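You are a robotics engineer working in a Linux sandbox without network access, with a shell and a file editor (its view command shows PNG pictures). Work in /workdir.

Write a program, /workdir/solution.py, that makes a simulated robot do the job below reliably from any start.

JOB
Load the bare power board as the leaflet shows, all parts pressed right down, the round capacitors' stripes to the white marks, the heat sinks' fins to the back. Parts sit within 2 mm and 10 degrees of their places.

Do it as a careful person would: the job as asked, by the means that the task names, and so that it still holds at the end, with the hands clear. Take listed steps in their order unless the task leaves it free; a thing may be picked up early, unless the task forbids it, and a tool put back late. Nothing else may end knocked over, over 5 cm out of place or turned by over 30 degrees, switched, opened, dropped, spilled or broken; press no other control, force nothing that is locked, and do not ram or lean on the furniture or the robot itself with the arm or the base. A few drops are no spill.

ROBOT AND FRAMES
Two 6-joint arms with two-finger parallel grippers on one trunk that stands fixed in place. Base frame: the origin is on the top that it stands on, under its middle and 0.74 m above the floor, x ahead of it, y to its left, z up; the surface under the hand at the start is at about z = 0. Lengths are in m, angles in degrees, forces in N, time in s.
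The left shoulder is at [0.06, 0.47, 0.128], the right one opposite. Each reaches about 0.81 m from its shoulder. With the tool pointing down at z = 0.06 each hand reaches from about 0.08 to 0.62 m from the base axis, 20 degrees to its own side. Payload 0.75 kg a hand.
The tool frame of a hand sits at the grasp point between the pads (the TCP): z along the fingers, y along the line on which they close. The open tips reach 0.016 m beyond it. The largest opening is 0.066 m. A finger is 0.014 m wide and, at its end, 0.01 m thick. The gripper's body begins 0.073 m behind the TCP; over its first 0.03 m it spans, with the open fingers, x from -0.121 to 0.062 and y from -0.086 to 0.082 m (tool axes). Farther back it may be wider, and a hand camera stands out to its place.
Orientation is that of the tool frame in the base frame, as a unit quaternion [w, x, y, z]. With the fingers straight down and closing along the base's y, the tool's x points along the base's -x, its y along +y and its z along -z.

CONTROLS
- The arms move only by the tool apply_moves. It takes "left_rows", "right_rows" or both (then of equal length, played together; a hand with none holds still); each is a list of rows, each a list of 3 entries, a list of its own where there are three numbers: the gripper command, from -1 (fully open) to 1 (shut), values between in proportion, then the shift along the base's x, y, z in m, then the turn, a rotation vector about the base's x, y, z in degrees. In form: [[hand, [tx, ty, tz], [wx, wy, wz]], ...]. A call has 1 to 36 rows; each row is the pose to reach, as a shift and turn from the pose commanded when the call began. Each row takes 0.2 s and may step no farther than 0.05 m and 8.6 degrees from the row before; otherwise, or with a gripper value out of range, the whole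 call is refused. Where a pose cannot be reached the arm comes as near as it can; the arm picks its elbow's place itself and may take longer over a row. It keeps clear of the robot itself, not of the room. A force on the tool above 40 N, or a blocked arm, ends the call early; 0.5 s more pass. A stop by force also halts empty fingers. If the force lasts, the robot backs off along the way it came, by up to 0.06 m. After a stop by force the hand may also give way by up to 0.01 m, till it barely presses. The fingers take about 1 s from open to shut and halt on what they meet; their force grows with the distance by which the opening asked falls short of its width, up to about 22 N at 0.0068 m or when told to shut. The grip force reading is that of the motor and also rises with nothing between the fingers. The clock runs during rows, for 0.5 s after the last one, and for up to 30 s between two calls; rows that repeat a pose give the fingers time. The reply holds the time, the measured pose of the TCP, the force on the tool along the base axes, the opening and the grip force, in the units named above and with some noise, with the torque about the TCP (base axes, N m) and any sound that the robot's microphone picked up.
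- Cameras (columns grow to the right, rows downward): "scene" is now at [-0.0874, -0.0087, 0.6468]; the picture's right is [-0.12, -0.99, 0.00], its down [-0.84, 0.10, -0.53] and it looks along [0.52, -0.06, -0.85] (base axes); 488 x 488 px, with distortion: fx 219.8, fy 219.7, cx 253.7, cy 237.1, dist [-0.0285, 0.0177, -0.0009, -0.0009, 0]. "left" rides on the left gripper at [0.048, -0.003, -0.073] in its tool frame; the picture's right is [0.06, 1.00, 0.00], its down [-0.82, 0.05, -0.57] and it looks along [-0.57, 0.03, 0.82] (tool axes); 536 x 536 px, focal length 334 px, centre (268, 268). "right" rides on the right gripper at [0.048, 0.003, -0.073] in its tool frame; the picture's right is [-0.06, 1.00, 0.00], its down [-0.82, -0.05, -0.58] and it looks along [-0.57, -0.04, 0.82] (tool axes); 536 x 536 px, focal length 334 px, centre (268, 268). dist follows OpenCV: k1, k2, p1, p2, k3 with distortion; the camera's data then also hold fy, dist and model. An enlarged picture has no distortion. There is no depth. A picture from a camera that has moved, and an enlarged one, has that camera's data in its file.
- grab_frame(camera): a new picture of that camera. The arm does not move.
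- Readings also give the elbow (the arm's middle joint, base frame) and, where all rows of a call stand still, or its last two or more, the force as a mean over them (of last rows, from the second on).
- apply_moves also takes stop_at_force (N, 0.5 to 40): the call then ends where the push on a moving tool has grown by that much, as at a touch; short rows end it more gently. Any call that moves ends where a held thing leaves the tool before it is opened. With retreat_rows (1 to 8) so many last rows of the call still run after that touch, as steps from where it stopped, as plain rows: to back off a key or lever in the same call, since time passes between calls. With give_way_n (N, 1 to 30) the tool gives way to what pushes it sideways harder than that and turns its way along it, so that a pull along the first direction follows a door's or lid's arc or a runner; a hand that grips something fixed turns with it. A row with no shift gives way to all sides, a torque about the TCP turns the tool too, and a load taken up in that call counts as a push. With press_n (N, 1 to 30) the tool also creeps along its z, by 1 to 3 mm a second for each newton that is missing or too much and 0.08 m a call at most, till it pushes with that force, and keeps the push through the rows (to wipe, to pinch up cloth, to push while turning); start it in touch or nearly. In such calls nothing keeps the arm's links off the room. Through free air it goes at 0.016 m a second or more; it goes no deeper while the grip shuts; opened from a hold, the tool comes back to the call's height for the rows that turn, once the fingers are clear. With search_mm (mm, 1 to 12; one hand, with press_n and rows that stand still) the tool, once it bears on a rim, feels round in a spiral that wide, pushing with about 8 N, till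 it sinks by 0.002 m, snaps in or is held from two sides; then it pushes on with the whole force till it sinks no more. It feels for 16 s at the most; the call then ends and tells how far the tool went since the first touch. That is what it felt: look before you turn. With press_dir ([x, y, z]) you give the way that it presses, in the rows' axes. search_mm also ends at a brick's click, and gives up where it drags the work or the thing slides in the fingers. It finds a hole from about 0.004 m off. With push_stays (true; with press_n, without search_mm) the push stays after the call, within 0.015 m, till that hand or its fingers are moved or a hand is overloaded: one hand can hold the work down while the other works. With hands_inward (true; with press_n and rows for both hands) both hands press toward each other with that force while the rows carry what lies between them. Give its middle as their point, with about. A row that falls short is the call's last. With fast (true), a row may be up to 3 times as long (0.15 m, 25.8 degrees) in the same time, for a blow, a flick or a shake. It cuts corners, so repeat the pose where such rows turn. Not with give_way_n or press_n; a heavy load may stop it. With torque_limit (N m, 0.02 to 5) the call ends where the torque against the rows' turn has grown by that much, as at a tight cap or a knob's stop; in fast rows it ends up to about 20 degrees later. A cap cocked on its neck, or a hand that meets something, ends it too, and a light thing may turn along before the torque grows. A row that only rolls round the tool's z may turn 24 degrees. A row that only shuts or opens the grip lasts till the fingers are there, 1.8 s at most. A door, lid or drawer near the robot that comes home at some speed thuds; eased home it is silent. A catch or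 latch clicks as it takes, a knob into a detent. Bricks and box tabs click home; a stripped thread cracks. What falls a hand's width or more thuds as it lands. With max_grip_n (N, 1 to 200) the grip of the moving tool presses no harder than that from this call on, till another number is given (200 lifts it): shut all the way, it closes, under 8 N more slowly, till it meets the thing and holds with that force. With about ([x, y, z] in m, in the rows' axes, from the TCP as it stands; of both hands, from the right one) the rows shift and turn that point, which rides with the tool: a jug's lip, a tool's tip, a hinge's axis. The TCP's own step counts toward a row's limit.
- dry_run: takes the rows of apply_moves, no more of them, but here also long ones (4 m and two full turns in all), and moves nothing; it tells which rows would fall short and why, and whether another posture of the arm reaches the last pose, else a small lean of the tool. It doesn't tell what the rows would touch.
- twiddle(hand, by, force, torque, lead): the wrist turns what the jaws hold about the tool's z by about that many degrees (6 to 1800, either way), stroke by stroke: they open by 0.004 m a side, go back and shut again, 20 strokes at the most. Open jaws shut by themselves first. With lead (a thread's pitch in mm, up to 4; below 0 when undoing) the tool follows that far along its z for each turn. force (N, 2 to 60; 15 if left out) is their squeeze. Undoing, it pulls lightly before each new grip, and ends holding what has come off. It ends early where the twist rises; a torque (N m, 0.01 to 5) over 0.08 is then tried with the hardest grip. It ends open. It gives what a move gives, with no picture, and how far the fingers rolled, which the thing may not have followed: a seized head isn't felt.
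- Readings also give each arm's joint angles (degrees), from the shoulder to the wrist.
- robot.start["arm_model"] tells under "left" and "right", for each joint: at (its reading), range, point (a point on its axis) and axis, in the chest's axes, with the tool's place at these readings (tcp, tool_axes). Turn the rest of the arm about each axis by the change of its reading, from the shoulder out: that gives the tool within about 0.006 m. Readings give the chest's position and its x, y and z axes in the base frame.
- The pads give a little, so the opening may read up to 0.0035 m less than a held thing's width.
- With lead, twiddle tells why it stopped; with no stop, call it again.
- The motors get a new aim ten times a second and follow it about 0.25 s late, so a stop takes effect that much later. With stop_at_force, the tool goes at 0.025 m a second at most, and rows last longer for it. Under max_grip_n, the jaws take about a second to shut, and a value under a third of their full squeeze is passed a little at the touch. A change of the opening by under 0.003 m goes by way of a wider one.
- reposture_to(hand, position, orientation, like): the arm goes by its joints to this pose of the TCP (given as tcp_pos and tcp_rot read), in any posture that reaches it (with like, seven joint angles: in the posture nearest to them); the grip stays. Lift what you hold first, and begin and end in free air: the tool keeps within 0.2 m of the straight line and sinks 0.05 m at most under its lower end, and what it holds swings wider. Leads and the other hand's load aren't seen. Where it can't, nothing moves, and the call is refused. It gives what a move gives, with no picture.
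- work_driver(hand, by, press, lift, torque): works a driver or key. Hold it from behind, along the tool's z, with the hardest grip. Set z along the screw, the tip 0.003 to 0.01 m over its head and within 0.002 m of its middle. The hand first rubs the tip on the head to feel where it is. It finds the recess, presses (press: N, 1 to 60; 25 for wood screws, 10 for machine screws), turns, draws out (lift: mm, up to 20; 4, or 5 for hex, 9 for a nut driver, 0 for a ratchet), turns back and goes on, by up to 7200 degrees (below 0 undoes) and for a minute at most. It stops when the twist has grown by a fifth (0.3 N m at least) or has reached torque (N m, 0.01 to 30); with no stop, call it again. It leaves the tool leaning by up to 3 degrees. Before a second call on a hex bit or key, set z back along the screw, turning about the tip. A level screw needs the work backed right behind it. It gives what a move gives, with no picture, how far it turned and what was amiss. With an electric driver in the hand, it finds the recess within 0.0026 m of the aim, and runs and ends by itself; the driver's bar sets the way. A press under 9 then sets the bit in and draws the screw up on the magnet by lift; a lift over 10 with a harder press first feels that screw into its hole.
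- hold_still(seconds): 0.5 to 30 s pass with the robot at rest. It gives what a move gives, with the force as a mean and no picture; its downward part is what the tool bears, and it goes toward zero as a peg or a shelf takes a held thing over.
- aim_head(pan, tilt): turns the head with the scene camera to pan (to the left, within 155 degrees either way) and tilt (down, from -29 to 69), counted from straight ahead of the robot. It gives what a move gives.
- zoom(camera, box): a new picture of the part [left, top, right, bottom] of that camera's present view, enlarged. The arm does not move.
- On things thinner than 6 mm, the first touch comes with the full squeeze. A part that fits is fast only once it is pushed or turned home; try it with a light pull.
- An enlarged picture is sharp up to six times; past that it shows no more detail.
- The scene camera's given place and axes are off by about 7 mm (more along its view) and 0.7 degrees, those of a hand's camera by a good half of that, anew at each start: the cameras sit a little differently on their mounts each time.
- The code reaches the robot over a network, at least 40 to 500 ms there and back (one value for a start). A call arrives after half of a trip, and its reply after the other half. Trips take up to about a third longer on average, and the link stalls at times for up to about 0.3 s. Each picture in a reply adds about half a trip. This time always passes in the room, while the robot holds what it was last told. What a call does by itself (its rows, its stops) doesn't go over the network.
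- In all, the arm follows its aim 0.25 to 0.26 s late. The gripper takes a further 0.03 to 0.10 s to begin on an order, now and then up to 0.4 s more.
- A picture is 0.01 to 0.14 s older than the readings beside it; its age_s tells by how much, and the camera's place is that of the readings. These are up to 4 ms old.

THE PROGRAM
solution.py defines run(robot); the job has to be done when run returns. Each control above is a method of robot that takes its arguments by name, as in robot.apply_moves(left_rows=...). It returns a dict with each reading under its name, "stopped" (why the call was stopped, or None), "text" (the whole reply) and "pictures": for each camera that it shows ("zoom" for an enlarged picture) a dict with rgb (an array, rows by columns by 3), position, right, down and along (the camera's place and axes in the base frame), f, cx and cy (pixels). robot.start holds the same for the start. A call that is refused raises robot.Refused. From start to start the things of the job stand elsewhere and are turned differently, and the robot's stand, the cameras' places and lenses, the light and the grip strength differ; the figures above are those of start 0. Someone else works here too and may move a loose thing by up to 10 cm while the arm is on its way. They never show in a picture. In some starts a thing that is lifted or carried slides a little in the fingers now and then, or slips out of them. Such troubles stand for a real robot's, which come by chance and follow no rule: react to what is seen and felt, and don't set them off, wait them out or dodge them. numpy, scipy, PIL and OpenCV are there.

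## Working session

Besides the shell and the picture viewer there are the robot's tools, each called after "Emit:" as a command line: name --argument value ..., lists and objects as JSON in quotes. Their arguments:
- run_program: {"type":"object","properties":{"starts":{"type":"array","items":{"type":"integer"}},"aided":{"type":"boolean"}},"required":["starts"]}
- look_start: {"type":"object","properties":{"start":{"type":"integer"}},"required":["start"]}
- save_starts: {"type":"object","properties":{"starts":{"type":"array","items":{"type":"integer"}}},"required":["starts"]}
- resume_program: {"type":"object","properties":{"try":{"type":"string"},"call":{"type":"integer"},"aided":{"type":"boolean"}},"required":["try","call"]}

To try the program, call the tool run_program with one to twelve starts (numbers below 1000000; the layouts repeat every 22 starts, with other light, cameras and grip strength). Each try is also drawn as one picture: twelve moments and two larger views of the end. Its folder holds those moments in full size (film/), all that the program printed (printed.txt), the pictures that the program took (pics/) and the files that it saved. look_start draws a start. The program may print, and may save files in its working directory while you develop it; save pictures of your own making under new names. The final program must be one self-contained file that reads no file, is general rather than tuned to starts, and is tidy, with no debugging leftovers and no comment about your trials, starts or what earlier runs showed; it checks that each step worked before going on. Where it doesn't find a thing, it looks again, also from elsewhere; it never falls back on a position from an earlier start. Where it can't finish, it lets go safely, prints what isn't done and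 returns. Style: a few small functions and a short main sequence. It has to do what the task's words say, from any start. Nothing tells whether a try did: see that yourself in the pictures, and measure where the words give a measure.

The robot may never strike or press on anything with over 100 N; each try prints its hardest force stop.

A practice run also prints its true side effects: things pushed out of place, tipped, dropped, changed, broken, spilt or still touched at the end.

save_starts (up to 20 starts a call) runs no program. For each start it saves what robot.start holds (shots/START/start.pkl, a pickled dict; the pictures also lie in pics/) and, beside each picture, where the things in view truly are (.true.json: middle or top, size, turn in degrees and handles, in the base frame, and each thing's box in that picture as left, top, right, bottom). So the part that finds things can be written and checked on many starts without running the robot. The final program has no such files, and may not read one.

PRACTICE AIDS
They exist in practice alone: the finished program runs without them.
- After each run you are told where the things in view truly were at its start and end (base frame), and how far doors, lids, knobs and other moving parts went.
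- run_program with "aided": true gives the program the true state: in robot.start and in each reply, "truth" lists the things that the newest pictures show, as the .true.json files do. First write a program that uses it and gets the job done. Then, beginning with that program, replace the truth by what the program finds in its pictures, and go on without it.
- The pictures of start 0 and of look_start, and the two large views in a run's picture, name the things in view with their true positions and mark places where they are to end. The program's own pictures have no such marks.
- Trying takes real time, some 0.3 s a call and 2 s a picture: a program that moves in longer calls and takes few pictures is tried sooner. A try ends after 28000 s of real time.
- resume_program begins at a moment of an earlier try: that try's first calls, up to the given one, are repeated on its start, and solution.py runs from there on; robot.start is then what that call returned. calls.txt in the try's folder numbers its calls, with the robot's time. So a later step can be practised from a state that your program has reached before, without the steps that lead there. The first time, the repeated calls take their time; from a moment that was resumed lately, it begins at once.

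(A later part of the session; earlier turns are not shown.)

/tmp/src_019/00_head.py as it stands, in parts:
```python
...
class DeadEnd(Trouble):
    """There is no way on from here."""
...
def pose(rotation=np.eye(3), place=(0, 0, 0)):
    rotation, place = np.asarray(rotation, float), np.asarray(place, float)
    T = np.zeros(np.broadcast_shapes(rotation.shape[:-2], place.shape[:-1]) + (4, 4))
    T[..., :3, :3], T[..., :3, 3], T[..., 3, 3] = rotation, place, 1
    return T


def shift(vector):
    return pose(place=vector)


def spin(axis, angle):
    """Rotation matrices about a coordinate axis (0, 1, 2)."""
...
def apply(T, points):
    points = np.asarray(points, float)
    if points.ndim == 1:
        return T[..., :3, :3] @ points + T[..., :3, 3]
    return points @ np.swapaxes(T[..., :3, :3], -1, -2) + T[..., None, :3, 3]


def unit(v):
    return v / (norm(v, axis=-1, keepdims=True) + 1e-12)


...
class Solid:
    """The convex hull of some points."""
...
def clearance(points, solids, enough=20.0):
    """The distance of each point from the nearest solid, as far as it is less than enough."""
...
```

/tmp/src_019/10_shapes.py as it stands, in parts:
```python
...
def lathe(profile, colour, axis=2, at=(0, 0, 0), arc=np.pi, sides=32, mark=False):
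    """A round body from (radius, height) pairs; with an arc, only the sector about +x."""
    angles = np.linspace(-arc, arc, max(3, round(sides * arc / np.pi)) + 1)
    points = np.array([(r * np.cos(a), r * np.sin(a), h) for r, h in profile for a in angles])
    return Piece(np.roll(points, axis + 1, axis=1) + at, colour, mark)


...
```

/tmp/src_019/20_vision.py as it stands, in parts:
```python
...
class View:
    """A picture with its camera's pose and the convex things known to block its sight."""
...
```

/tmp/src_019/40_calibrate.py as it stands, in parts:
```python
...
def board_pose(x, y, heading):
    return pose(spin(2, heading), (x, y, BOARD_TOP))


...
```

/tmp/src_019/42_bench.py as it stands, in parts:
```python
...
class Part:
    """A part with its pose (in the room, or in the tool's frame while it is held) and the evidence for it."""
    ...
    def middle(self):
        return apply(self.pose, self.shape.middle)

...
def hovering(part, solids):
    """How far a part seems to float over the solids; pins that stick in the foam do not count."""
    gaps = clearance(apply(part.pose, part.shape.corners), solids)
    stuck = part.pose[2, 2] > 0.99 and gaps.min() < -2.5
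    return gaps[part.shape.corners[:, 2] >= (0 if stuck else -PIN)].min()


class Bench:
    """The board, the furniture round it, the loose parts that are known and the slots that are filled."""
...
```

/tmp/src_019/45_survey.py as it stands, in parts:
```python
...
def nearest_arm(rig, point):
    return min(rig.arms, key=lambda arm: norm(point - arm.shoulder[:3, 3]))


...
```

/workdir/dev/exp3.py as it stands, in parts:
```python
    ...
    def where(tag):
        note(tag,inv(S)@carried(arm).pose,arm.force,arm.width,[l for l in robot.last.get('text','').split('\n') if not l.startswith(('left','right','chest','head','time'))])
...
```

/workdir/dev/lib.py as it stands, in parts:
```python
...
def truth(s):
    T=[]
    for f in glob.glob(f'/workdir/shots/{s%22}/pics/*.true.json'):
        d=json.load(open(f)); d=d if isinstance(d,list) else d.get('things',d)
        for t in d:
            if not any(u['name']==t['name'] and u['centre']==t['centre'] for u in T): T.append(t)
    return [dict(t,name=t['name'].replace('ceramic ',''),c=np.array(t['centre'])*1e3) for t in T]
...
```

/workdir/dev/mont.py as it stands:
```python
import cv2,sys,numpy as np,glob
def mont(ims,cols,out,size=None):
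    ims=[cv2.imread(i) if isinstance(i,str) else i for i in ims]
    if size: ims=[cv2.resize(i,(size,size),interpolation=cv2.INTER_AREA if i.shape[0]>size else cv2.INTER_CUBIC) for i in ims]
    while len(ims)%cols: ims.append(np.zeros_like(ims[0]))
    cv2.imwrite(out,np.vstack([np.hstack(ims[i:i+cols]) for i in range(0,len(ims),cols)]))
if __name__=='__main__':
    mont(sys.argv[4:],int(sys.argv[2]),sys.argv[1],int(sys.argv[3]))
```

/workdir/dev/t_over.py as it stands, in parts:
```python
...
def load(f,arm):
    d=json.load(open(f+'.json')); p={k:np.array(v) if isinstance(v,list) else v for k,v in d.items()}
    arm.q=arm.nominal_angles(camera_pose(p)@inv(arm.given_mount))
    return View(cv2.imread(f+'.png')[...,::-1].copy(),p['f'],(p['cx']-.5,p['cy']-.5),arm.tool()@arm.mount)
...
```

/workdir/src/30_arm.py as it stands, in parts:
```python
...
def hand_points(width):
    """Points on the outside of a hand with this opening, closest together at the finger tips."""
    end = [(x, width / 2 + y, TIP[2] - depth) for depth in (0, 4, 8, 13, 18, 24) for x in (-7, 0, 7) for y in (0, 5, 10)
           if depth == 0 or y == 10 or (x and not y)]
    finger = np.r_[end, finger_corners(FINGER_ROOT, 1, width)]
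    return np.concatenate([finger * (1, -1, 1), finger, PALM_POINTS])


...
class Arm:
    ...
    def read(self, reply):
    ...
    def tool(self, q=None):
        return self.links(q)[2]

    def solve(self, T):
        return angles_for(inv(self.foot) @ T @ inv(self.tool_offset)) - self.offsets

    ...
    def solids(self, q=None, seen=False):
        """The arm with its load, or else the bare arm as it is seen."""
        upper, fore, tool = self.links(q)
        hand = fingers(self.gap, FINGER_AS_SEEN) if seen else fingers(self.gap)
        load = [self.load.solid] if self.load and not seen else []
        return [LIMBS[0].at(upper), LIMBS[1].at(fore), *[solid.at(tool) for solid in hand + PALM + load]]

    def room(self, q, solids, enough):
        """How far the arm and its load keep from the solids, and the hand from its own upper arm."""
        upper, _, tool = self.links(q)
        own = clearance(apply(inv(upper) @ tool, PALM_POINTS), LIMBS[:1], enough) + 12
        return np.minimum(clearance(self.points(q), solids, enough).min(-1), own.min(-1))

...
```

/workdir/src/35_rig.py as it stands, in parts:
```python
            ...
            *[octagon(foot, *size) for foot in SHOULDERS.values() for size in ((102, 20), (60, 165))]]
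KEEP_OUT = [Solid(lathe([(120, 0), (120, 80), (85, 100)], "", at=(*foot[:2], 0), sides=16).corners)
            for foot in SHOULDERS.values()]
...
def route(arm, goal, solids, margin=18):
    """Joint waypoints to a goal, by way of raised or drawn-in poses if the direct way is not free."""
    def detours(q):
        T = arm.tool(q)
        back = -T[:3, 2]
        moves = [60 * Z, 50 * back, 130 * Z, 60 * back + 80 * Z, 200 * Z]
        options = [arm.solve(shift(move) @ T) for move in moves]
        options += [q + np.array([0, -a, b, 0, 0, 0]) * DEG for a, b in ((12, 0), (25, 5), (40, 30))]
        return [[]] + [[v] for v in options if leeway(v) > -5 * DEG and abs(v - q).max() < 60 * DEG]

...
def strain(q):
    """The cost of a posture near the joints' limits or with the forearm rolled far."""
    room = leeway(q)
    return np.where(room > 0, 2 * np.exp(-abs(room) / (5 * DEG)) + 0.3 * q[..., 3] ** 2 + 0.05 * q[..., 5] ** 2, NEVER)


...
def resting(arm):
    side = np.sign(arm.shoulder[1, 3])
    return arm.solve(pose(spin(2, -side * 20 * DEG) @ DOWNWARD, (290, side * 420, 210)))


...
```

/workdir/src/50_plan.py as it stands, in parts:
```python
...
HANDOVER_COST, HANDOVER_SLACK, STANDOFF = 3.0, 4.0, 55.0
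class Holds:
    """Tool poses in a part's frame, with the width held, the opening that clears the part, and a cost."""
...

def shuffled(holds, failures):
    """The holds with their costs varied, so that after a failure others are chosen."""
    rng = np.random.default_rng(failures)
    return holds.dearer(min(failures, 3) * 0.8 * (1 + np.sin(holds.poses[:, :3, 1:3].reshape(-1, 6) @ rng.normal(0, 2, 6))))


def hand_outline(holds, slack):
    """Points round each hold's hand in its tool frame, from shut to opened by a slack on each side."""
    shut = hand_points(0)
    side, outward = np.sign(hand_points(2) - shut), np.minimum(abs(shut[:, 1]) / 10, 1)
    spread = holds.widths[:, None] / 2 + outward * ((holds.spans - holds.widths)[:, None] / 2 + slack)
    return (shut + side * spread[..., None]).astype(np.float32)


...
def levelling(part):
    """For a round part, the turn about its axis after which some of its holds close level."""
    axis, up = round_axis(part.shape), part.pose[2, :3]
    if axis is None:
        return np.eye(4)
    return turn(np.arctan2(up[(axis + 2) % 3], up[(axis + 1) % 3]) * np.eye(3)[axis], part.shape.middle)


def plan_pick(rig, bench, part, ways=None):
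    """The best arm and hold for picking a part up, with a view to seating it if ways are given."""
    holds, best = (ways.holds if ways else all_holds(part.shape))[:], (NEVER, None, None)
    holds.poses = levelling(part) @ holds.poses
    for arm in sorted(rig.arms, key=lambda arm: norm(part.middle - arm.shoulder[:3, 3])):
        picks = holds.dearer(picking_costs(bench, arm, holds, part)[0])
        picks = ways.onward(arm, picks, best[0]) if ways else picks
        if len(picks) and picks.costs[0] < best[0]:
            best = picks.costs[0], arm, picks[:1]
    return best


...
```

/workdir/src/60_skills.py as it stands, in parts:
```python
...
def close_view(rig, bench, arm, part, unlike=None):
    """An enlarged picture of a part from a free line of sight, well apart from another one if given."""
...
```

```bash
cd /workdir; grep -l dry_run dev/*.py; cat $(grep -l dry_run dev/exp*.py | tail -1) | head -40; python3 - <<'E'
import re
for l in open('/workdir/runs/015_start0/log.txt'):
    m=re.search(r'row (\d+): ([^;]*); short by ([\d.]+)',l); print(l.split('leeway')[0], m.groups() if m else l.split("'text'")[-1][:60].strip())
E
```

```text
dev/exp5.py
dev/exp6.py
import re
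def rows_for(arm,Ts,g):
    return [[g, ((T[:3, 3] - arm.aim[:3, 3]) / 1000).tolist(), (rotvec(T @ inv(arm.aim)) / DEG).tolist()] for T in Ts]
def run(robot):
    robot=ROBOT[0]=Proxy(robot); rig=Rig(robot)
    log=open('log.txt','w')
    def P(*a): print(*a,file=log,flush=True)
    solids = FIXTURES + [LOW_THINGS.at(shift(25 * Z))]
    park(rig,rig.arms[0],solids); park(rig,rig.arms[1],solids)
    def probe(arm,az,z,lean,yaw,g):
        sh=arm.shoulder[:3,3]*(1,1,0)
        def T_of(r): return shift(sh)@pose(spin(2,az*DEG))@pose(spin(1,lean*DEG)@spin(2,yaw*DEG)@DOWNWARD,(r,0,z))
        rs=np.arange(260,60,-10)
        try: t=robot.dry_run(**{arm.name+'_rows':rows_for(arm,[T_of(r) for r in rs],g)})['text']
        except robot.Refused as e: t=str(e)
        r=re.search(r'row (\d+): ([^;]*); short by ([\d.]+)',t)
        P(arm.name,az,z,lean,yaw,g,arm.opening,(270-10*int(r.group(1))+1000*float(r.group(3)),r.group(2)) if r else t)
    arm=rig.arms[1]
    for az in (-80,-45,-20,0,20,45,70,90,110):
        for z in (25,70): probe(arm,az,z,30,0,-1.0)
    for z in (10,40,55,85,95,105,115,125,135,145): probe(arm,0,z,30,0,-1.0)
    for g in (-1.0,0.0,0.7):
        for yaw in (0,90): probe(arm,0,25,20,yaw,g)
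    rig.grip(arm,20)
    for yaw in (0,90): probe(arm,0,25,20,yaw,0.4)
    for az in (-90,-45,-20,0,45): probe(rig.arms[0],az,25,30,0,-1.0)
0 0 25  ('18', "the arm would meet the robot's body", '0.01')
0 0 80  ('20', "the arm would meet the robot's body", '0.012')
0 0 170  : 'every row is in reach', 'every row is in reach': ''}
0 15 25  ('19', "the arm would meet the robot's body", '0.007')
0 15 80  ('19', "the arm would meet the robot's body", '0.006')
0 15 170  : 'every row is in reach', 'every row is in reach': ''}
0 30 25  ('20', "the arm would meet the robot's body", '0.006')
0 30 80  ('19', "the arm would meet the robot's body", '0.009')
0 30 170  : 'every row is in reach', 'every row is in reach': ''}
0 42 25  ('20', "the arm would meet the robot's body", '0.005')
0 42 80  ('19', "the arm would meet the robot's body", '0.011')
0 42 170  : 'every row is in reach', 'every row is in reach': ''}
45 0 25  ('14', "the arm would meet the robot's body", '0.008')
45 0 80  ('17', "the arm would meet the robot's body", '0.011')
45 0 170  : 'every row is in reach', 'every row is in reach': ''}
45 15 25  ('15', "the arm would meet the robot's body", '0.004')
45 15 80  ('16', "the arm would meet the robot's body", '0.004')
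45 15 170  : 'every row is in reach', 'every row is in reach': ''}
45 30 25  ('17', "the arm would meet the robot's body", '0.01')
45 30 80  ('16', "the arm would meet the robot's body", '0.005')
45 30 170  : 'every row is in reach', 'every row is in reach': ''}
45 42 25  ('17', "the arm would meet the robot's body", '0.012')
45 42 80  ('17', "the arm would meet the robot's body", '0.007')
45 42 170  ('25', "the arm would meet the robot's body", '0.004')
90 0 25  ('14', "the arm would meet the robot's body", '0.008')
90 0 80  ('16', "the arm would meet the robot's body", '0.01')
90 0 170  : 'every row is in reach', 'every row is in reach': ''}
90 15 25  ('15', "the arm would meet the robot's body", '0.008')
90 15 80  ('15', "the arm would meet the robot's body", '0.004')
90 15 170  : 'every row is in reach', 'every row is in reach': ''}
90 30 25  ('16', "the arm would meet the robot's body", '0.011')
90 30 80  ('16', "the arm would meet the robot's body", '0.01')
90 30 170  ('25', "the arm would meet the robot's body", '0.006')
90 42 25  ('16', "the arm would meet the robot's body", '0.01')
90 42 80  ('21', "the arm would meet the robot's body", '0.01')
90 42 170  ('25', "the arm would meet the robot's body", '0.007')
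135 0 25  ('15', "the arm would meet the robot's body", '0.009')
135 0 80  ('18', "the arm would meet the robot's body", '0.011')
135 0 170  : 'every row is in reach', 'every row is in reach': ''}
135 15 25  ('16', "the arm would meet the robot's body", '0.005')
135 15 80  ('17', "the arm would meet the robot's body", '0.004')
135 15 170  : 'every row is in reach', 'every row is in reach': ''}
135 30 25  ('18', "the arm would meet the robot's body", '0.011')
135 30 80  ('17', "the arm would meet the robot's body", '0.004')
135 30 170  : 'every row is in reach', 'every row is in reach': ''}
135 42 25  ('18', "the arm would meet the robot's body", '0.012')
135 42 80  ('18', "the arm would meet the robot's body", '0.01')
135 42 170  : 'every row is in reach', 'every row is in reach': ''}
-90 0 25  ('14', "the arm would meet the robot's body", '0.006')
-90 0 80  ('16', "the arm would meet the robot's body", '0.011')
-90 0 170  : 'every row is in reach', 'every row is in reach': ''}
-90 15 25  ('15', "the arm would meet the robot's body", '0.008')
-90 15 80  ('15', "the arm would meet the robot's body", '0.004')
-90 15 170  : 'every row is in reach', 'every row is in reach': ''}
-90 30 25  ('16', "the arm would meet the robot's body", '0.011')
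-90 30 80  ('16', "the arm would meet the robot's body", '0.009')
-90 30 170  ('25', "the arm would meet the robot's body", '0.006')
-90 42 25  ('16', "the arm would meet the robot's body", '0.01')
-90 42 80  ('21', "the arm would meet the robot's body", '0.01')
-90 42 170  ('25', "the arm would meet the robot's body", '0.007')
aim (346.4 -365.8 147.3)(-31.2 175.7 0.4) tool (342.8 -369.9 139.0)(-30.7 177.3 -0.1)
 aim (346.4 -365.8 147.3)(-31.2 175.7 0.4) tool (342.8 -369.9
None time: 47.6
 None time: 47.6
left_tcp_pos: [0.2885, 0.4194, 0.2086]
 left_tcp_pos: [0.2885, 0.4194, 0.2086]
left_tcp_rot: [0.003, 0.174, 0.985, 0.003]
 left_tcp_rot: [0.003, 0.174, 0.985, 0.003]
left_contact_force: [0.8, -0.4, 0.4]
 left_contact_force: [0.8, -0.4, 0.4]
left_wrist_torque: [-0.03, 0.01, -0.02]
 left_wrist_torque: [-0.03, 0.01, -0.02]
left_gripper_width: 0.0661
 left_gripper_width: 0.0661
left_grip_force: 0.1
 left_grip_force: 0.1
left_joint angles: [12.8, -23.8, 0.0, 117.3, -0.4, 86.2, -7.2]
 left_joint angles: [12.8, -23.8, 0.0, 117.3, -0.4, 86.2, -7.
left_elbow: [-0.0057, 0.4841, 0.4268]
 left_elbow: [-0.0057, 0.4841, 0.4268]
right_tcp_pos: [0.1556, -0.4365, 0.1373]
 right_tcp_pos: [0.1556, -0.4365, 0.1373]
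right_tcp_rot: [-0.002, -0.172, 0.985, -0.002]
 right_tcp_rot: [-0.002, -0.172, 0.985, -0.002]
right_contact_force: [3.5, 2.7, 2.0]
 right_contact_force: [3.5, 2.7, 2.0]
right_wrist_torque: [0.08, -0.19, 0.0]
 right_wrist_torque: [0.08, -0.19, 0.0]
right_gripper_width: 0.066
 right_gripper_width: 0.066
right_grip_force: 0.1
 right_grip_force: 0.1
right_joint angles: [19.7, -51.2, 0.0, 146.1, -0.2, 85.5, -0.2]
 right_joint angles: [19.7, -51.2, 0.0, 146.1, -0.2, 85.5, -0
right_elbow: [-0.1232, -0.5353, 0.3628]
 right_elbow: [-0.1232, -0.5353, 0.3628]
right joints allow a turn about the tool's z of: [170.0, -170.0]
 right joints allow a turn about the tool's z of: [170.0, -17
chest position: [0.0, -0.0001, 0.1279]
 chest position: [0.0, -0.0001, 0.1279]
chest axes: [[1.0, 0.0, 0.0], [0.0, 1.0, 0.0], [0.0, 0.0, 1.0]]
 chest axes: [[1.0, 0.0, 0.0], [0.0, 1.0, 0.0], [0.0, 0.0, 1.
head pan, tilt: [-6.8, 58.1]
 head pan, tilt: [-6.8, 58.1]
aim (154.0 -435.8 140.0)(-31.3 177.3 0.0) tool (155.6 -436.5 137.3)(31.1 -176.9 0.4)
 aim (154.0 -435.8 140.0)(-31.3 177.3 0.0) tool (155.6 -436.5
dict_keys(['stopped', 'text', 'time', 'left_tcp_pos', 'left_tcp_rot', 'left_contact_force', 'left_wrist_torque', 'left_gripper_width', 'left_grip_force', 'left_joint angles', 'left_elbow', 'right_tcp_pos', 'right_tcp_rot', 'right_contact_force', 'right_wrist_torque', 'right_gripper_width', 'right_grip_force', 'right_joint angles', 'right_elbow', "right joints allow a turn about the tool's z of", 'chest position', 'chest axes', 'head pan, tilt', 'pictures'])
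 , 'time', 'left_tcp_pos', 'left_tcp_rot', 'left_contact_forc
None time: 50.5
 None time: 50.5
left_tcp_pos: [0.2884, 0.4194, 0.2086]
 left_tcp_pos: [0.2884, 0.4194, 0.2086]
left_tcp_rot: [0.003, 0.174, 0.985, 0.003]
 left_tcp_rot: [0.003, 0.174, 0.985, 0.003]
left_contact_force: [0.5, -0.3, 0.7]
 left_contact_force: [0.5, -0.3, 0.7]
left_wrist_torque: [-0.01, 0.04, 0.03]
 left_wrist_torque: [-0.01, 0.04, 0.03]
left_gripper_width: 0.0661
 left_gripper_width: 0.0661
left_grip_force: 0.1
 left_grip_force: 0.1
left_joint angles: [12.8, -23.8, 0.0, 117.3, -0.4, 86.2, -7.2]
 left_joint angles: [12.8, -23.8, 0.0, 117.3, -0.4, 86.2, -7.
left_elbow: [-0.0057, 0.4841, 0.4268]
 left_elbow: [-0.0057, 0.4841, 0.4268]
right_tcp_pos: [0.3179, -0.3779, 0.1325]
 right_tcp_pos: [0.3179, -0.3779, 0.1325]
right_tcp_rot: [-0.013, -0.172, 0.985, -0.004]
 right_tcp_rot: [-0.013, -0.172, 0.985, -0.004]
right_contact_force: [-5.7, -2.4, -0.4]
 right_contact_force: [-5.7, -2.4, -0.4]
right_wrist_torque: [-0.08, 0.25, 0.01]
 right_wrist_torque: [-0.08, 0.25, 0.01]
right_gripper_width: 0.066
 right_gripper_width: 0.066
right_grip_force: 0.2
 right_grip_force: 0.2
right_joint angles: [19.8, -11.8, 0.0, 121.6, -0.2, 71.7, 0.0]
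 right_joint angles: [19.8, -11.8, 0.0, 121.6, -0.2, 71.7, 0.
right_elbow: [0.0544, -0.4751, 0.4323]
 right_elbow: [0.0544, -0.4751, 0.4323]
right joints allow a turn about the tool's z of: [170.0, -170.0]
 right joints allow a turn about the tool's z of: [170.0, -17
chest position: [0.0, -0.0001, 0.1279]
 chest position: [0.0, -0.0001, 0.1279]
chest axes: [[1.0, 0.0, 0.0], [0.0, 1.0, 0.0], [0.0, 0.0, 1.0]]
 chest axes: [[1.0, 0.0, 0.0], [0.0, 1.0, 0.0], [0.0, 0.0, 1.
head pan, tilt: [-6.8, 58.1]
 head pan, tilt: [-6.8, 58.1]
aim (323.1 -374.2 140.0)(-31.3 177.3 0.0) tool (317.9 -377.9 132.5)(30.8 -175.9 0.7)
 aim (323.1 -374.2 140.0)(-31.3 177.3 0.0) tool (317.9 -377.9
reposture 1.2999999999999972 time: 51.8
 reposture 1.2999999999999972 time: 51.8
left_tcp_pos: [0.2884, 0.4194, 0.2087]
 left_tcp_pos: [0.2884, 0.4194, 0.2087]
left_tcp_rot: [0.003, 0.174, 0.985, 0.003]
 left_tcp_rot: [0.003, 0.174, 0.985, 0.003]
left_contact_force: [0.1, 0.1, 0.6]
 left_contact_force: [0.1, 0.1, 0.6]
left_wrist_torque: [-0.03, 0.03, 0.01]
 left_wrist_torque: [-0.03, 0.03, 0.01]
left_gripper_width: 0.0661
 left_gripper_width: 0.0661
left_grip_force: 0.1
 left_grip_force: 0.1
left_joint angles: [12.8, -23.8, 0.0, 117.3, -0.4, 86.2, -7.2]
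 left_joint angles: [12.8, -23.8, 0.0, 117.3, -0.4, 86.2, -7.
left_elbow: [-0.0057, 0.4841, 0.4268]
 left_elbow: [-0.0057, 0.4841, 0.4268]
right_tcp_pos: [0.367, -0.3596, 0.1542]
 right_tcp_pos: [0.367, -0.3596, 0.1542]
right_tcp_rot: [-0.008, -0.172, 0.985, -0.003]
 right_tcp_rot: [-0.008, -0.172, 0.985, -0.003]
right_contact_force: [-6.9, -3.0, -2.9]
 right_contact_force: [-6.9, -3.0, -2.9]
right_wrist_torque: [0.1, -0.18, 0.02]
 right_wrist_torque: [0.1, -0.18, 0.02]
right_gripper_width: 0.066
 right_gripper_width: 0.066
right_grip_force: 0.0
 right_grip_force: 0.0
right_joint angles: [19.9, -3.8, 0.0, 108.7, -0.2, 76.0, 0.1]
 right_joint angles: [19.9, -3.8, 0.0, 108.7, -0.2, 76.0, 0.1
right_elbow: [0.0978, -0.4548, 0.4324]
 right_elbow: [0.0978, -0.4548, 0.4324]
chest position: [0.0, -0.0001, 0.1279]
 chest position: [0.0, -0.0001, 0.1279]
chest axes: [[1.0, 0.0, 0.0], [0.0, 1.0, 0.0], [0.0, 0.0, 1.0]]
 chest axes: [[1.0, 0.0, 0.0], [0.0, 1.0, 0.0], [0.0, 0.0, 1.
head pan, tilt: [-6.8, 58.1] T (370.1 -357.1 160.0)(-31.3 177.3 0.0) tool (367.0 -359.6 154.2)(30.9 -176.5 0.5)
 head pan, tilt: [-6.8, 58.1] T (370.1 -357.1 160.0)(-31.3 17
   resid (-0.6 1.4 2.8 1.0 -1.1 -1.6)
 resid (-0.6 1.4 2.8 1.0 -1.1 -1.6)
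   resid (-1.0 2.1 -0.8 0.0 2.7 -2.0)
 resid (-1.0 2.1 -0.8 0.0 2.7 -2.0)
   resid (0.3 0.3 -2.6 1.0 -0.8 2.3)
 resid (0.3 0.3 -2.6 1.0 -0.8 2.3)
reposture 1.5 time: 58.4
 reposture 1.5 time: 58.4
left_tcp_pos: [0.2884, 0.4194, 0.2087]
 left_tcp_pos: [0.2884, 0.4194, 0.2087]
left_tcp_rot: [0.004, 0.174, 0.985, 0.003]
 left_tcp_rot: [0.004, 0.174, 0.985, 0.003]
left_contact_force: [-0.2, -0.3, -0.3]
 left_contact_force: [-0.2, -0.3, -0.3]
left_wrist_torque: [0.0, 0.04, 0.02]
 left_wrist_torque: [0.0, 0.04, 0.02]
left_gripper_width: 0.0661
 left_gripper_width: 0.0661
left_grip_force: 0.0
 left_grip_force: 0.0
left_joint angles: [12.8, -23.8, 0.0, 117.3, -0.4, 86.2, -7.2]
 left_joint angles: [12.8, -23.8, 0.0, 117.3, -0.4, 86.2, -7.
left_elbow: [-0.0057, 0.4841, 0.4268]
 left_elbow: [-0.0057, 0.4841, 0.4268]
right_tcp_pos: [0.4329, -0.335, 0.1139]
 right_tcp_pos: [0.4329, -0.335, 0.1139]
right_tcp_rot: [-0.094, -0.421, 0.902, 0.008]
 right_tcp_rot: [-0.094, -0.421, 0.902, 0.008]
right_contact_force: [-7.8, -3.9, -1.5]
 right_contact_force: [-7.8, -3.9, -1.5]
right_wrist_torque: [0.11, -0.16, -0.02]
 right_wrist_torque: [0.11, -0.16, -0.02]
right_gripper_width: 0.066
 right_gripper_width: 0.066
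right_grip_force: 0.1
 right_grip_force: 0.1
right_joint angles: [19.9, 17.4, 0.0, 89.4, 0.0, 84.1, -30.1]
 right_joint angles: [19.9, 17.4, 0.0, 89.4, 0.0, 84.1, -30.1
right_elbow: [0.1989, -0.4221, 0.397]
 right_elbow: [0.1989, -0.4221, 0.397]
chest position: [0.0, -0.0001, 0.1279]
 chest position: [0.0, -0.0001, 0.1279]
chest axes: [[1.0, 0.0, 0.0], [0.0, 1.0, 0.0], [0.0, 0.0, 1.0]]
 chest axes: [[1.0, 0.0, 0.0], [0.0, 1.0, 0.0], [0.0, 0.0, 1.
head pan, tilt: [-6.8, 58.1] T (435.9 -333.2 120.0)(71.9 -154.1 -1.3) tool (432.9 -335.0 113.9)(71.5 -153.3 -1.4)
 head pan, tilt: [-6.8, 58.1] T (435.9 -333.2 120.0)(71.9 -15
   resid (-0.6 1.3 -3.1 1.0 -1.2 -2.6)
 resid (-0.6 1.3 -3.1 1.0 -1.2 -2.6)
   resid (-0.7 -0.8 4.3 1.0 -4.5 -0.7)
 resid (-0.7 -0.8 4.3 1.0 -4.5 -0.7)
   resid (-0.1 0.1 -2.0 1.0 -0.2 -0.1)
 resid (-0.1 0.1 -2.0 1.0 -0.2 -0.1)
```

```bash
cd /workdir; python3 - <<'E'
import re
p='src/50_plan.py'; s=open(p).read()
s=s.replace('''def shuffled(holds, failures):''','''def rough_holds(part):
    """Pinches across a lying part's middle from all sides: not firm, but good enough to move it."""
    heading, lean = np.array(list(product(range(0, 360, 15), range(-45, 46, 15)))).T * DEG
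    R, corners = spin(2, heading) @ spin(1, np.pi + lean), apply(part.pose, part.shape.corners) - part.middle
    low, high = (corners @ R[:, :, 1].T).min(0), (corners @ R[:, :, 1].T).max(0)
    depth = np.minimum(8, (-corners[:, 2].min() - 1.5 - 7 * abs(np.sin(lean))) / np.cos(lean))
    poses = pose(R, part.middle) @ shift(np.outer((low + high) / 2, Y) + np.outer(depth, Z) - TIP)
    askew = 1 - abs(R[:, :, 1] @ part.pose[:3, :3]).max(1)
    return Holds(inv(part.pose) @ poses, np.full(len(R), 2 * part.shape.half.min()), high - low, 6 + 12 * askew)


def shuffled(holds, failures):''')
s=s.replace('''    holds.poses = levelling(part) @ holds.poses
    for arm''','''    holds.poses = levelling(part) @ holds.poses
    holds = holds if ways else holds | rough_holds(part)
    for arm''')
open(p,'w').write(s)
E
cat > dev/t4.py <<'E'
"""coverage: can every part of every layout be looked at, and picked at least roughly?"""
from lib import *
import lib
class R: start=pickle.load(open('/workdir/shots/7/start.pkl','rb')); Refused=None
rig=Rig(R); D=vars(lib)
def fake_bring(rig,arm,q,solids):
    if route(arm,q,solids) is None: raise DeadEnd('no route')
    arm.q=q
D['bring']=fake_bring
Rig.look=lambda rig,arm,at=None,span=70: View(np.zeros((536,536,3),np.uint8),334,(267.5,267.5),arm.tool()@arm.mount)
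def poses_of(t):
    sh=SHAPES[t['name']]; out=[]
    for Rr in [spin(0,t['tilt']*DEG),spin(1,t['tilt']*DEG)]:
        T=pose(spin(2,t['yaw']*DEG)@Rr); c=apply(T,sh.corners); T=shift(t['c']-apply(T,(sh.corners.min(0)+sh.corners.max(0))/2))@T
        out.append((abs(np.ptp(c[:,2])-1e3*np.ptp(t['foot_top_z'])),T))
    return min(out,key=lambda o:o[0])[1]
for n in map(int,sys.argv[1:]):
    tr=truth(n); b=[t for t in tr if 'board' in t['name']][0]; bench=Bench(board_pose(*b['c'][:2],b['yaw']*DEG)); 
    bench.loose=[Part(t['name'],poses_of(t)) for t in tr if t['name'] in SHAPES]
    for p in bench.loose:
        r=min(norm((p.middle-a.shoulder[:3,3])[:2]) for a in rig.arms)
        if 215<r<480 and p.middle[0]>170 and (p.middle[0]<450 or abs(p.middle[1]-bench.mat[1,3])>260): continue
        for a in rig.arms: a.q=resting(a); a.opening=WIDEST
        msg=''; arm=nearest_arm(rig,p.middle)
        try:
            v=close_view(rig,bench,arm,p); msg+=' v1'; close_view(rig,bench,arm,p,unit(p.middle-v.eye)); msg+=' v2'
        except DeadEnd as e: msg+=' FAIL '+str(e)
        cost,arm,hold=plan_pick(rig,bench,p)
        if arm:
            q=arm.solve(p.pose@hold.poses[0]@shift(-STANDOFF*Z)); msg+=' cost %.1f %s'%(cost,'rough' if hold.widths[0]==2*p.shape.half.min() and cost>6 else '')+(' NOROUTE' if route(arm,q,bench.no_go) is None else '')
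        else: msg+=' NOHOLD'
        if 'FAIL' in msg or 'NO' in msg or 'rough' in msg or cost>9: print(n,p.name,p.middle.round(),'r %.0f'%r,'up',p.pose[2,:3].round(1),msg,flush=True)
E
cd dev; (python3 t4.py 0 1 2 3 4 5 6 7 8 9 > /tmp/a.txt 2>&1 &  python3 t4.py 10 11 12 13 14 15 16 17 18 19 > /tmp/b.txt 2>&1; wait); cat /tmp/a.txt /tmp/b.txt | cut -c1-170
```

```text
1 mains capacitor [ 496. -251.   13.] r 488 up [0. 1. 0.]  v1 v2 cost 7.5 rough
1 output header [ 244. -450.    5.] r 185 up [0. 1. 0.]  v1 v2 cost 8.6 rough
2 bridge rectifier [499. 223.  10.] r 503 up [0. 1. 0.]  v1 v2 cost 8.1 rough
2 output header [ 527. -252.    5.] r 516 up [0. 1. 0.]  v1 v2 cost 7.5 rough
5 reservoir capacitor [196. 433.  19.] r 141 up [-1.  0.  0.]  v1 v2 cost 7.4 rough
6 output capacitor [ 233. -351.   15.] r 210 up [-1.  0.  0.]  v1 v2 cost 7.6 rough
6 mains capacitor [ 209. -453.   13.] r 150 up [0. 1. 0.]  v1 v2 cost 8.2 rough
6 bridge rectifier [ 502. -103.   10.] r 575 up [0. 1. 0.]  v1 v2 cost 8.3 rough
7 ring choke [ 153. -105.    7.] r 377 up [ 0.   1.  -0.1]  v1 v2 cost 3.5  NOROUTE
13 line choke [151. 357.  16.] r 145 up [ 0.  1. -0.]  v1 v2 cost 7.8 rough
13 output header [ 178. -405.    5.] r 135 up [0. 1. 0.]  v1 v2 NOHOLD
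14 output capacitor [295. -49.  15.] r 482 up [-1.  0.  0.]  v1 v2 cost 7.5 rough
14 ring choke [ 529. -215.    7.] r 534 up [ 0.   1.  -0.1]  v1 v2 cost 7.5 rough
16 mains header [543. 239.   5.] r 535 up [0. 1. 0.]  v1 v2 NOHOLD
16 reservoir capacitor [196. 437.  19.] r 140 up [-1.  0. -0.]  v1 v2 cost 7.4 rough
17 output header [ 173. -384.    5.] r 142 up [0. 1. 0.]  v1 v2 cost 8.9 rough
17 heat sink [ 198. -440.   13.] r 141 up [ 0.   0.9 -0.4]  v1 v2 NOHOLD
18 bridge rectifier [481. 173.  10.] r 516 up [0. 1. 0.]  v1 v2 cost 7.7 rough
18 mains header [185. 387.  12.] r 151 up [0. 1. 0.]  v1 v2 cost 7.7 rough
19 fuse [484. -44.  10.] r 601 up [0. 0. 1.]  v1 v2 cost 7.8 rough
```

```bash
cd /workdir; head -50 runs/016_start0/log.txt | cut -c1-70 | sed "s/the arm would meet the robot's body/B/" | paste - - ; sed -n 1,25p dev/exp5.py | cut -c1-200
```

```text
right -80 25 30 0 -1.0 66.0 (110.0, "the arm would meet the robot's bo	right -80 70 30 0 -1.0 66.0 (122.0, "the arm would meet the robot's bo
right -45 25 30 0 -1.0 66.0 (116.0, "the arm would meet the robot's bo	right -45 70 30 0 -1.0 66.0 (129.0, "the arm would meet the robot's bo
right -20 25 30 0 -1.0 66.0 (116.0, "the arm would meet the robot's bo	right -20 70 30 0 -1.0 66.0 (129.0, "the arm would meet the robot's bo
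right 0 25 30 0 -1.0 66.0 (114.0, "B	right 0 70 30 0 -1.0 66.0 (126.0, "B
right 20 25 30 0 -1.0 66.0 (116.0, "the arm would meet the robot's bod	right 20 70 30 0 -1.0 66.0 (129.0, "the arm would meet the robot's bod
right 45 25 30 0 -1.0 66.0 (115.0, "the arm would meet the robot's bod	right 45 70 30 0 -1.0 66.0 (129.0, "the arm would meet the robot's bod
right 70 25 30 0 -1.0 66.0 (111.0, "the arm would meet the robot's bod	right 70 70 30 0 -1.0 66.0 (124.0, "the arm would meet the robot's bod
right 90 25 30 0 -1.0 66.0 (112.0, "the arm would meet the robot's bod	right 90 70 30 0 -1.0 66.0 (125.0, "the arm would meet the robot's bod
right 110 25 30 0 -1.0 66.0 (111.0, "the arm would meet the robot's bo	right 110 70 30 0 -1.0 66.0 (124.0, "the arm would meet the robot's bo
right 0 10 30 0 -1.0 66.0 (112.0, "B	right 0 40 30 0 -1.0 66.0 (122.0, "B
right 0 55 30 0 -1.0 66.0 (126.0, "B	right 0 85 30 0 -1.0 66.0 (126.0, "B
right 0 95 30 0 -1.0 66.0 (126.0, "B	right 0 105 30 0 -1.0 66.0 (115.0, "the arm would meet the robot's bod
right 0 115 30 0 -1.0 66.0 (76.0, "B	right 0 125 30 0 -1.0 66.0 every row is in reach
right 0 135 30 0 -1.0 66.0 every row is in reach	right 0 145 30 0 -1.0 66.0 every row is in reach
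right 0 25 20 0 -1.0 66.0 (120.0, "B	right 0 25 20 90 -1.0 66.0 (159.0, "the arm would meet the robot's bod
right 0 25 20 0 0.0 66.0 (120.0, "B"	right 0 25 20 90 0.0 66.0 (159.0, "B
right 0 25 20 0 0.7 66.0 (120.0, "B"	right 0 25 20 90 0.7 66.0 (159.0, "B
right 0 25 20 0 0.4 20.0 (121.0, "B"	right 0 25 20 90 0.4 20.0 (136.0, "B
left -90 25 30 0 -1.0 66.0 (115.0, "the arm would meet the robot's bod	left -45 25 30 0 -1.0 66.0 (117.0, "the arm would meet the robot's bod
left -20 25 30 0 -1.0 66.0 (117.0, "the arm would meet the robot's bod	left 0 25 30 0 -1.0 66.0 (114.0, "B"
left 45 25 30 0 -1.0 66.0 (116.0, "B	
def rows_for(arm,Ts):
    return [[-1.0, ((T[:3, 3] - arm.aim[:3, 3]) / 1000).tolist(), (rotvec(T @ inv(arm.aim)) / DEG).tolist()] for T in Ts]
def run(robot):
    robot=ROBOT[0]=Proxy(robot); rig=Rig(robot); arm=rig.arms[1]
    log=open('log.txt','w')
    def P(*a): print(*a,file=log,flush=True)
    solids = FIXTURES + [LOW_THINGS.at(shift(25 * Z))]
    park(rig,rig.arms[0],solids)
    sh=arm.shoulder[:3,3]*(1,1,0); out=[]
    def T_of(r,z,lean,yaw,az=20): return shift(sh)@pose(spin(2,az*DEG))@pose(spin(1,lean*DEG)@spin(2,yaw*DEG)@DOWNWARD,(r,0,z))
    for yaw in (0,45,90,135,-90):
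        q=arm.solve(T_of(300,140,0,yaw)); travel(rig,{arm:q},solids)
        for lean in (0,15,30,42):
            for z in (25,80,170):
                rs=np.arange(300,50,-10); Ts=[T_of(r,z,lean,yaw) for r in rs]
                try:
                    r=robot.dry_run(right_rows=rows_for(arm,Ts))
                    P(yaw,lean,z,'leeway',np.round(leeway(arm.solve(np.array(Ts)))/DEG).astype(int).tolist(),{k:v for k,v in r.items() if k not in('pictures',)})
                except robot.Refused as e: P(yaw,lean,z,'refused',e)
    q=arm.solve(T_of(300,140,0,0)); travel(rig,{arm:q},solids)
    P('aim',fmt(arm.aim),'tool',fmt(arm.tool()))
    rig.heard=''
    Ts=[T_of(r,140,0,0) for r in np.arange(280,90,-20)]
    P(rig.send({arm:Ts}), rig.heard); P('aim',fmt(arm.aim),'tool',fmt(arm.tool())); P(robot.last.keys())
    rig.heard=''
```

```bash
cd /workdir/dev; cat > t5.py <<'E'
import sys; a=sys.argv; sys.argv=a[:1]; exec(open('t4.py').read()); sys.argv=a
for n,name,xy in ((13,'output header',(178,-405)),(16,'mains header',(543,239)),(17,'heat sink',(198,-440)),(7,'ring choke',(153,-105))):
    tr=truth(n); b=[t for t in tr if 'board' in t['name']][0]; bench=Bench(board_pose(*b['c'][:2],b['yaw']*DEG)); 
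    bench.loose=[Part(t['name'],poses_of(t)) for t in tr if t['name'] in SHAPES]
    p=min(bench.loose,key=lambda p:norm(p.middle[:2]-xy)); t=min(tr,key=lambda t:norm(t['c'][:2]-xy)); print(n,name,'mat',bench.mat[:2,3],t['yaw'],t['tilt'],t['foot_top_z'],[(o.name,(o.middle-p.middle).round()) for o in bench.loose if 0<norm(o.middle-p.middle)<70])
    arm=nearest_arm(rig,p.middle); h=rough_holds(p); sol=bench.solids(p); print(' hover',hovering(p,sol))
    T=shift(-np.clip(hovering(p,sol),-2.5,2.5)*Z)@p.pose; tools=T@h.poses
    ok=np.max([strain(arm.solve(U)) for U in (tools,shift(55*Z)@tools,tools@shift(-55*Z))],0)<NEVER
    pts=apply(tools,hand_outline(h,2)); al=sol+KEEP_OUT; room=np.array([clearance(pts,[s],12) for s in al]); room[...,-len(PALM_POINTS):]=room[...,-len(PALM_POINTS):]/2-2
    m=room.min((0,2)); 
    for k in np.argsort(-np.where(ok,m,-99))[:4]: 
        i,j=np.unravel_index(room[:,k].argmin(),room[:,k].shape); print('  ',k//7*15,k%7*15-45,ok[k],'%.1f'%m[k],'solid',i,len(al),al[i].corners.mean(0).round(),'pt',hand_points(0)[j],pts[k,j].round())
    if n==7:
        for a in rig.arms: a.q=resting(a)
        cost,arm,hold=plan_pick(rig,bench,p); q=arm.solve(p.pose@hold.poses[0]@shift(-STANDOFF*Z)); print(arm.name,q/DEG,arm.room(q,bench.no_go,30),(p.pose@hold.poses[0])[:3,:3])
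E
python3 t5.py
```

```text
13 output header mat [300.  65.] -159.0 90 [0.0, 0.01] []
 hover 0.0
   60 30 True -0.1 solid 9 33 [300.  65.  -1.] pt [-7. 10. 12.] [ 160. -385.    5.]
   15 30 True -1.6 solid 9 33 [300.  65.  -1.] pt [-7. 10. 12.] [ 181. -383.    5.]
   30 15 True -1.6 solid 9 33 [300.  65.  -1.] pt [-7. 10. 12.] [ 174. -383.    5.]
   30 30 True -2.0 solid 9 33 [300.  65.  -1.] pt [-7. 10. 12.] [ 175. -383.    5.]
16 mains header mat [350.  15.] 43.0 90 [0.0, 0.01] []
 hover -9.423323
   105 45 True -5.9 solid 10 33 [623.  31.  89.] pt [ 7. -0. 16.] [548. 237.  14.]
   285 -45 True -5.9 solid 10 33 [623.  31.  89.] pt [-7.  0. 16.] [548. 237.  14.]
   300 -45 True -6.3 solid 10 33 [623.  31.  89.] pt [-7. -0. 16.] [540. 234.  14.]
   120 45 True -6.3 solid 10 33 [623.  31.  89.] pt [ 7.  0. 16.] [540. 234.  14.]
17 heat sink mat [350.  15.] 162.0 112 [0.0, 0.028] [('output header', array([-25.,  56.,  -8.]))]
 hover -0.09503174
   0 30 True -1.2 solid 9 33 [350.  15.  -1.] pt [-7.  0. 16.] [ 201. -432.    6.]
   0 15 True -1.2 solid 9 33 [350.  15.  -1.] pt [-7.  0. 16.] [ 203. -432.    6.]
   15 30 True -1.2 solid 9 33 [350.  15.  -1.] pt [-7.  0. 16.] [ 199. -431.    6.]
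   15 15 True -1.2 solid 9 33 [350.  15.  -1.] pt [-7.  0. 16.] [ 201. -430.    6.]
7 ring choke mat [335. 124.] -114.0 93 [-0.001, 0.014] []
 hover 0.46491608
   0 -30 True 1.5 solid 0 33 [   0.    0. -250.] pt [ 7. -0. 16.] [ 147. -113.    1.]
   0 -15 True 1.5 solid 0 33 [   0.    0. -250.] pt [ 7. -0. 16.] [ 147. -113.    1.]
   0 0 True 1.5 solid 0 33 [   0.    0. -250.] pt [-7. -0. 16.] [ 160. -113.    1.]
   0 15 True 1.5 solid 0 33 [   0.    0. -250.] pt [-7. -0. 16.] [ 159. -113.    1.]
right [ 77.98  10.4  107.12  -3.29  63.15 -76.52] 8.431545 [[ 0.91 -0.41  0.05]
 [-0.41 -0.91 -0.02]
 [ 0.05 -0.   -1.  ]]
```

```bash
cd /workdir; grep -h furniture runs/0*/log.txt | head -14; ls shots/16/pics; python3 dev/mont.py /tmp/m.png 2 700 shots/16/pics/000_scene.png shots/16/pics/000_left.png
```

```text
41 91 furniture (344.9 16.1) 19
41 85 furniture (298.3 165.7) 0
40 86 furniture (303.5 67.0) 11
40 95 furniture (349.6 11.2) -4
40 90 furniture (349.8 -38.1) -2
41 86 furniture (350.4 18.1) 2
44 93 furniture (348.3 -187.7) -2
40 80 furniture (352.5 115.7) 0
000_left.json
000_left.png
000_left.true.json
000_right.json
000_right.png
000_right.true.json
000_scene.json
000_scene.png
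000_scene.true.json
```

View /tmp/m.png

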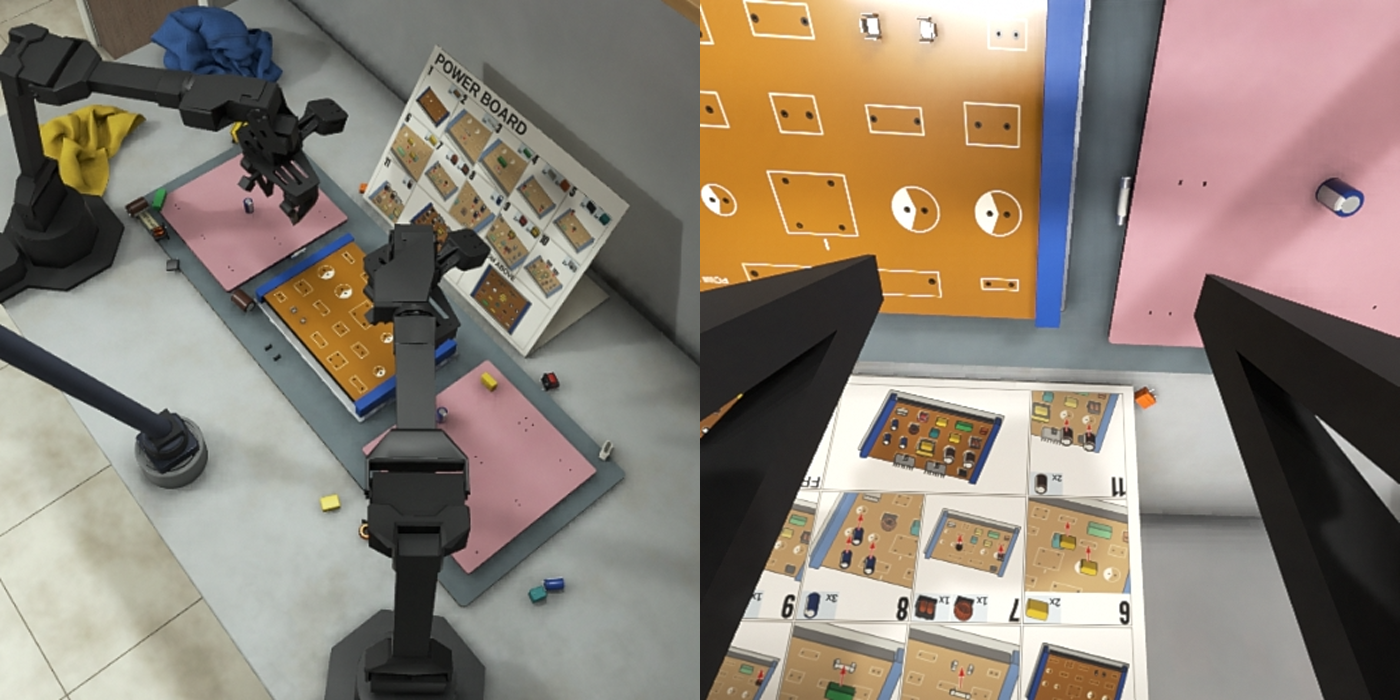

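```bash
cd /workdir; python3 - <<'E'
p='src/50_plan.py'; s=open(p).read()
a=s.index('def rough_holds'); b=s.index('def shuffled')
s=s[:a]+'''def rough_holds(part):
    """Pinches across a lying part's middle from all sides: not firm, but good enough to move it."""
    corners = apply(part.pose, part.shape.corners) - part.middle
    levels = max(corners[:, 2].min() + 1.5, -8) + np.array([0, 3, 6])
    heading, lean, level = np.array(list(product(np.arange(24) * 15 * DEG, np.arange(-3, 4) * 15 * DEG,
                                                 levels[levels < corners[:, 2].max() - 2.4]))).T
    R = spin(2, heading) @ spin(1, np.pi + lean)
    low, high = (corners @ R[:, :, 1].T).min(0), (corners @ R[:, :, 1].T).max(0)
    depth = -(level + 7 * abs(np.sin(lean))) / np.cos(lean)
    poses = pose(R, part.middle) @ shift(np.outer((low + high) / 2, Y) + np.outer(depth, Z) - TIP)
    askew = 1 - abs(R[:, :, 1] @ part.pose[:3, :3]).max(1)
    return Holds(inv(part.pose) @ poses, np.full(len(R), 2 * part.shape.half.min()), high - low,
                 6 + 12 * askew + (level - levels[0]) / 1.5)


'''+s[b:]
open(p,'w').write(s)
p='src/35_rig.py'; s=open(p).read()
s=s.replace('''        back = -T[:3, 2]
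        moves = [60 * Z, 50 * back, 130 * Z, 60 * back + 80 * Z, 200 * Z]
''','''        back, inward = -T[:3, 2], unit(arm.tool(resting(arm)) @ (0, 0, 0, 1) - T[:, 3])[:3]
        moves = [60 * Z, 50 * back, 130 * Z, 60 * back + 80 * Z, 200 * Z, 130 * inward]
''')
s=s.replace('unit(arm.tool(resting(arm)) @ (0, 0, 0, 1) - T[:, 3])[:3]','unit((arm.tool(resting(arm)) - T)[:3, 3])')
s=s.replace('[Solid(lathe([(120, 0), (120, 80), (85, 100)]','[Solid(lathe([(118, 0), (118, 80), (85, 100)]')
open(p,'w').write(s)
E
cd dev; sed -i 's/bench=Bench(board_pose(\*b\[.c.\]\[:2\],b\[.yaw.\]\*DEG)); $/bench=Bench(board_pose(*b["c"][:2],b["yaw"]*DEG)); bench.furnish(b["c"][:2],0)/' t4.py; (python3 t4.py 7 13 6 > /tmp/a.txt 2>&1 &  python3 t4.py 16 17 > /tmp/b.txt 2>&1; wait); cat /tmp/a.txt /tmp/b.txt | cut -c1-170; python3 t3.py | cut -c1-200
```

```text
13 line choke [151. 357.  16.] r 145 up [ 0.  1. -0.]  v1 v2 cost 7.8 rough
13 output header [ 178. -405.    5.] r 135 up [0. 1. 0.]  v1 v2 cost 12.9 rough
6 output capacitor [ 233. -351.   15.] r 210 up [-1.  0.  0.]  v1 v2 cost 7.6 rough
6 mains capacitor [ 209. -453.   13.] r 150 up [0. 1. 0.]  v1 v2 cost 8.2 rough
6 bridge rectifier [ 502. -103.   10.] r 575 up [0. 1. 0.]  v1 v2 cost 8.3 rough
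16 mains header [543. 239.   5.] r 535 up [0. 1. 0.]  v1 v2 cost 10.1 rough
16 reservoir capacitor [196. 437.  19.] r 140 up [-1.  0. -0.]  v1 v2 cost 7.1 rough
17 output header [ 173. -384.    5.] r 142 up [0. 1. 0.]  v1 v2 cost 8.9 rough
17 heat sink [ 198. -440.   13.] r 141 up [ 0.   0.9 -0.4]  v1 v2 cost 10.4 rough
019_start1 output header at [ 239.43 -450.18    6.02] up [-0.01  1.   -0.  ] mat [344.87  16.13] near []
   none
   9.0 right z [-0.25  0.43 -0.87] q [-17.72  -0.01 141.74  22.65  62.69  24.64] route True
019_start13 output header at [ 184.19 -408.39    6.51] up [ 0.   -1.    0.01] mat [303.47  66.97] near []
   none
   11.1 right z [-0.25 -0.43 -0.87] q [ 40.09  -1.11 143.11  -9.49  69.03 -14.69] route True
019_start12 standby transformer at [114.91 -22.77  10.16] up [ 0.01  1.   -0.1 ] mat [298.32 165.66] near []
   7.3 right z [-0.08 -0.05 -1.  ] q [  80.57   28.34   89.4     7.2    65.59 -137.96] route True
   1.9 right z [-0.08 -0.05 -1.  ] q [80.14 28.72 88.83  7.17 65.82 41.65] route True
019_start7 reservoir capacitor at [159.86 355.4   12.44] up [ 0.04 -1.    0.  ] mat [352.48 115.67] near [('ring choke', 12)]
   15.6 left z [-0.36  0.42 -0.84] q [-53.31   2.57 138.37  -1.03  71.61 -69.88] route True
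   7.1 left z [-0.11  0.49 -0.87] q [-65.38  -0.81 141.28   7.62  68.3  -83.08] route True
019_start5 mains header at [384.01 461.38  12.55] up [-0. -1.  0.] mat [350.4   18.12] near []
   16.8 left z [-0.24  0.1  -0.97] q [ -5.41  16.88 110.13   4.53  67.33  14.11] route True
   3.5 left z [-0. -0. -1.] q [ -1.8    6.89 123.41  -0.65  49.73  20.33] route True
019_start1 fuse at [484.08  37.09  12.44] up [-0.06 -0.96 -0.27] mat [344.87  16.13] near []
   none
   8.1 left z [ 0.13 -0.22 -0.97] q [-45.05  46.96  56.85  -3.08  58.76  14.07] route True
019_start6 heat sink at [ 188.62 -590.14   15.47] up [ 0.01 -1.    0.01] mat [ 348.33 -187.71] near []
   15.9 right z [ 0.01  0.01 -1.  ] q [-47.21 -17.71 150.96   0.71  45.01  59.43] route False
   4.8 right z [ 0.01  0.01 -1.  ] q [-46.12 -18.15 151.32   0.72  45.08  60.52] route False
```

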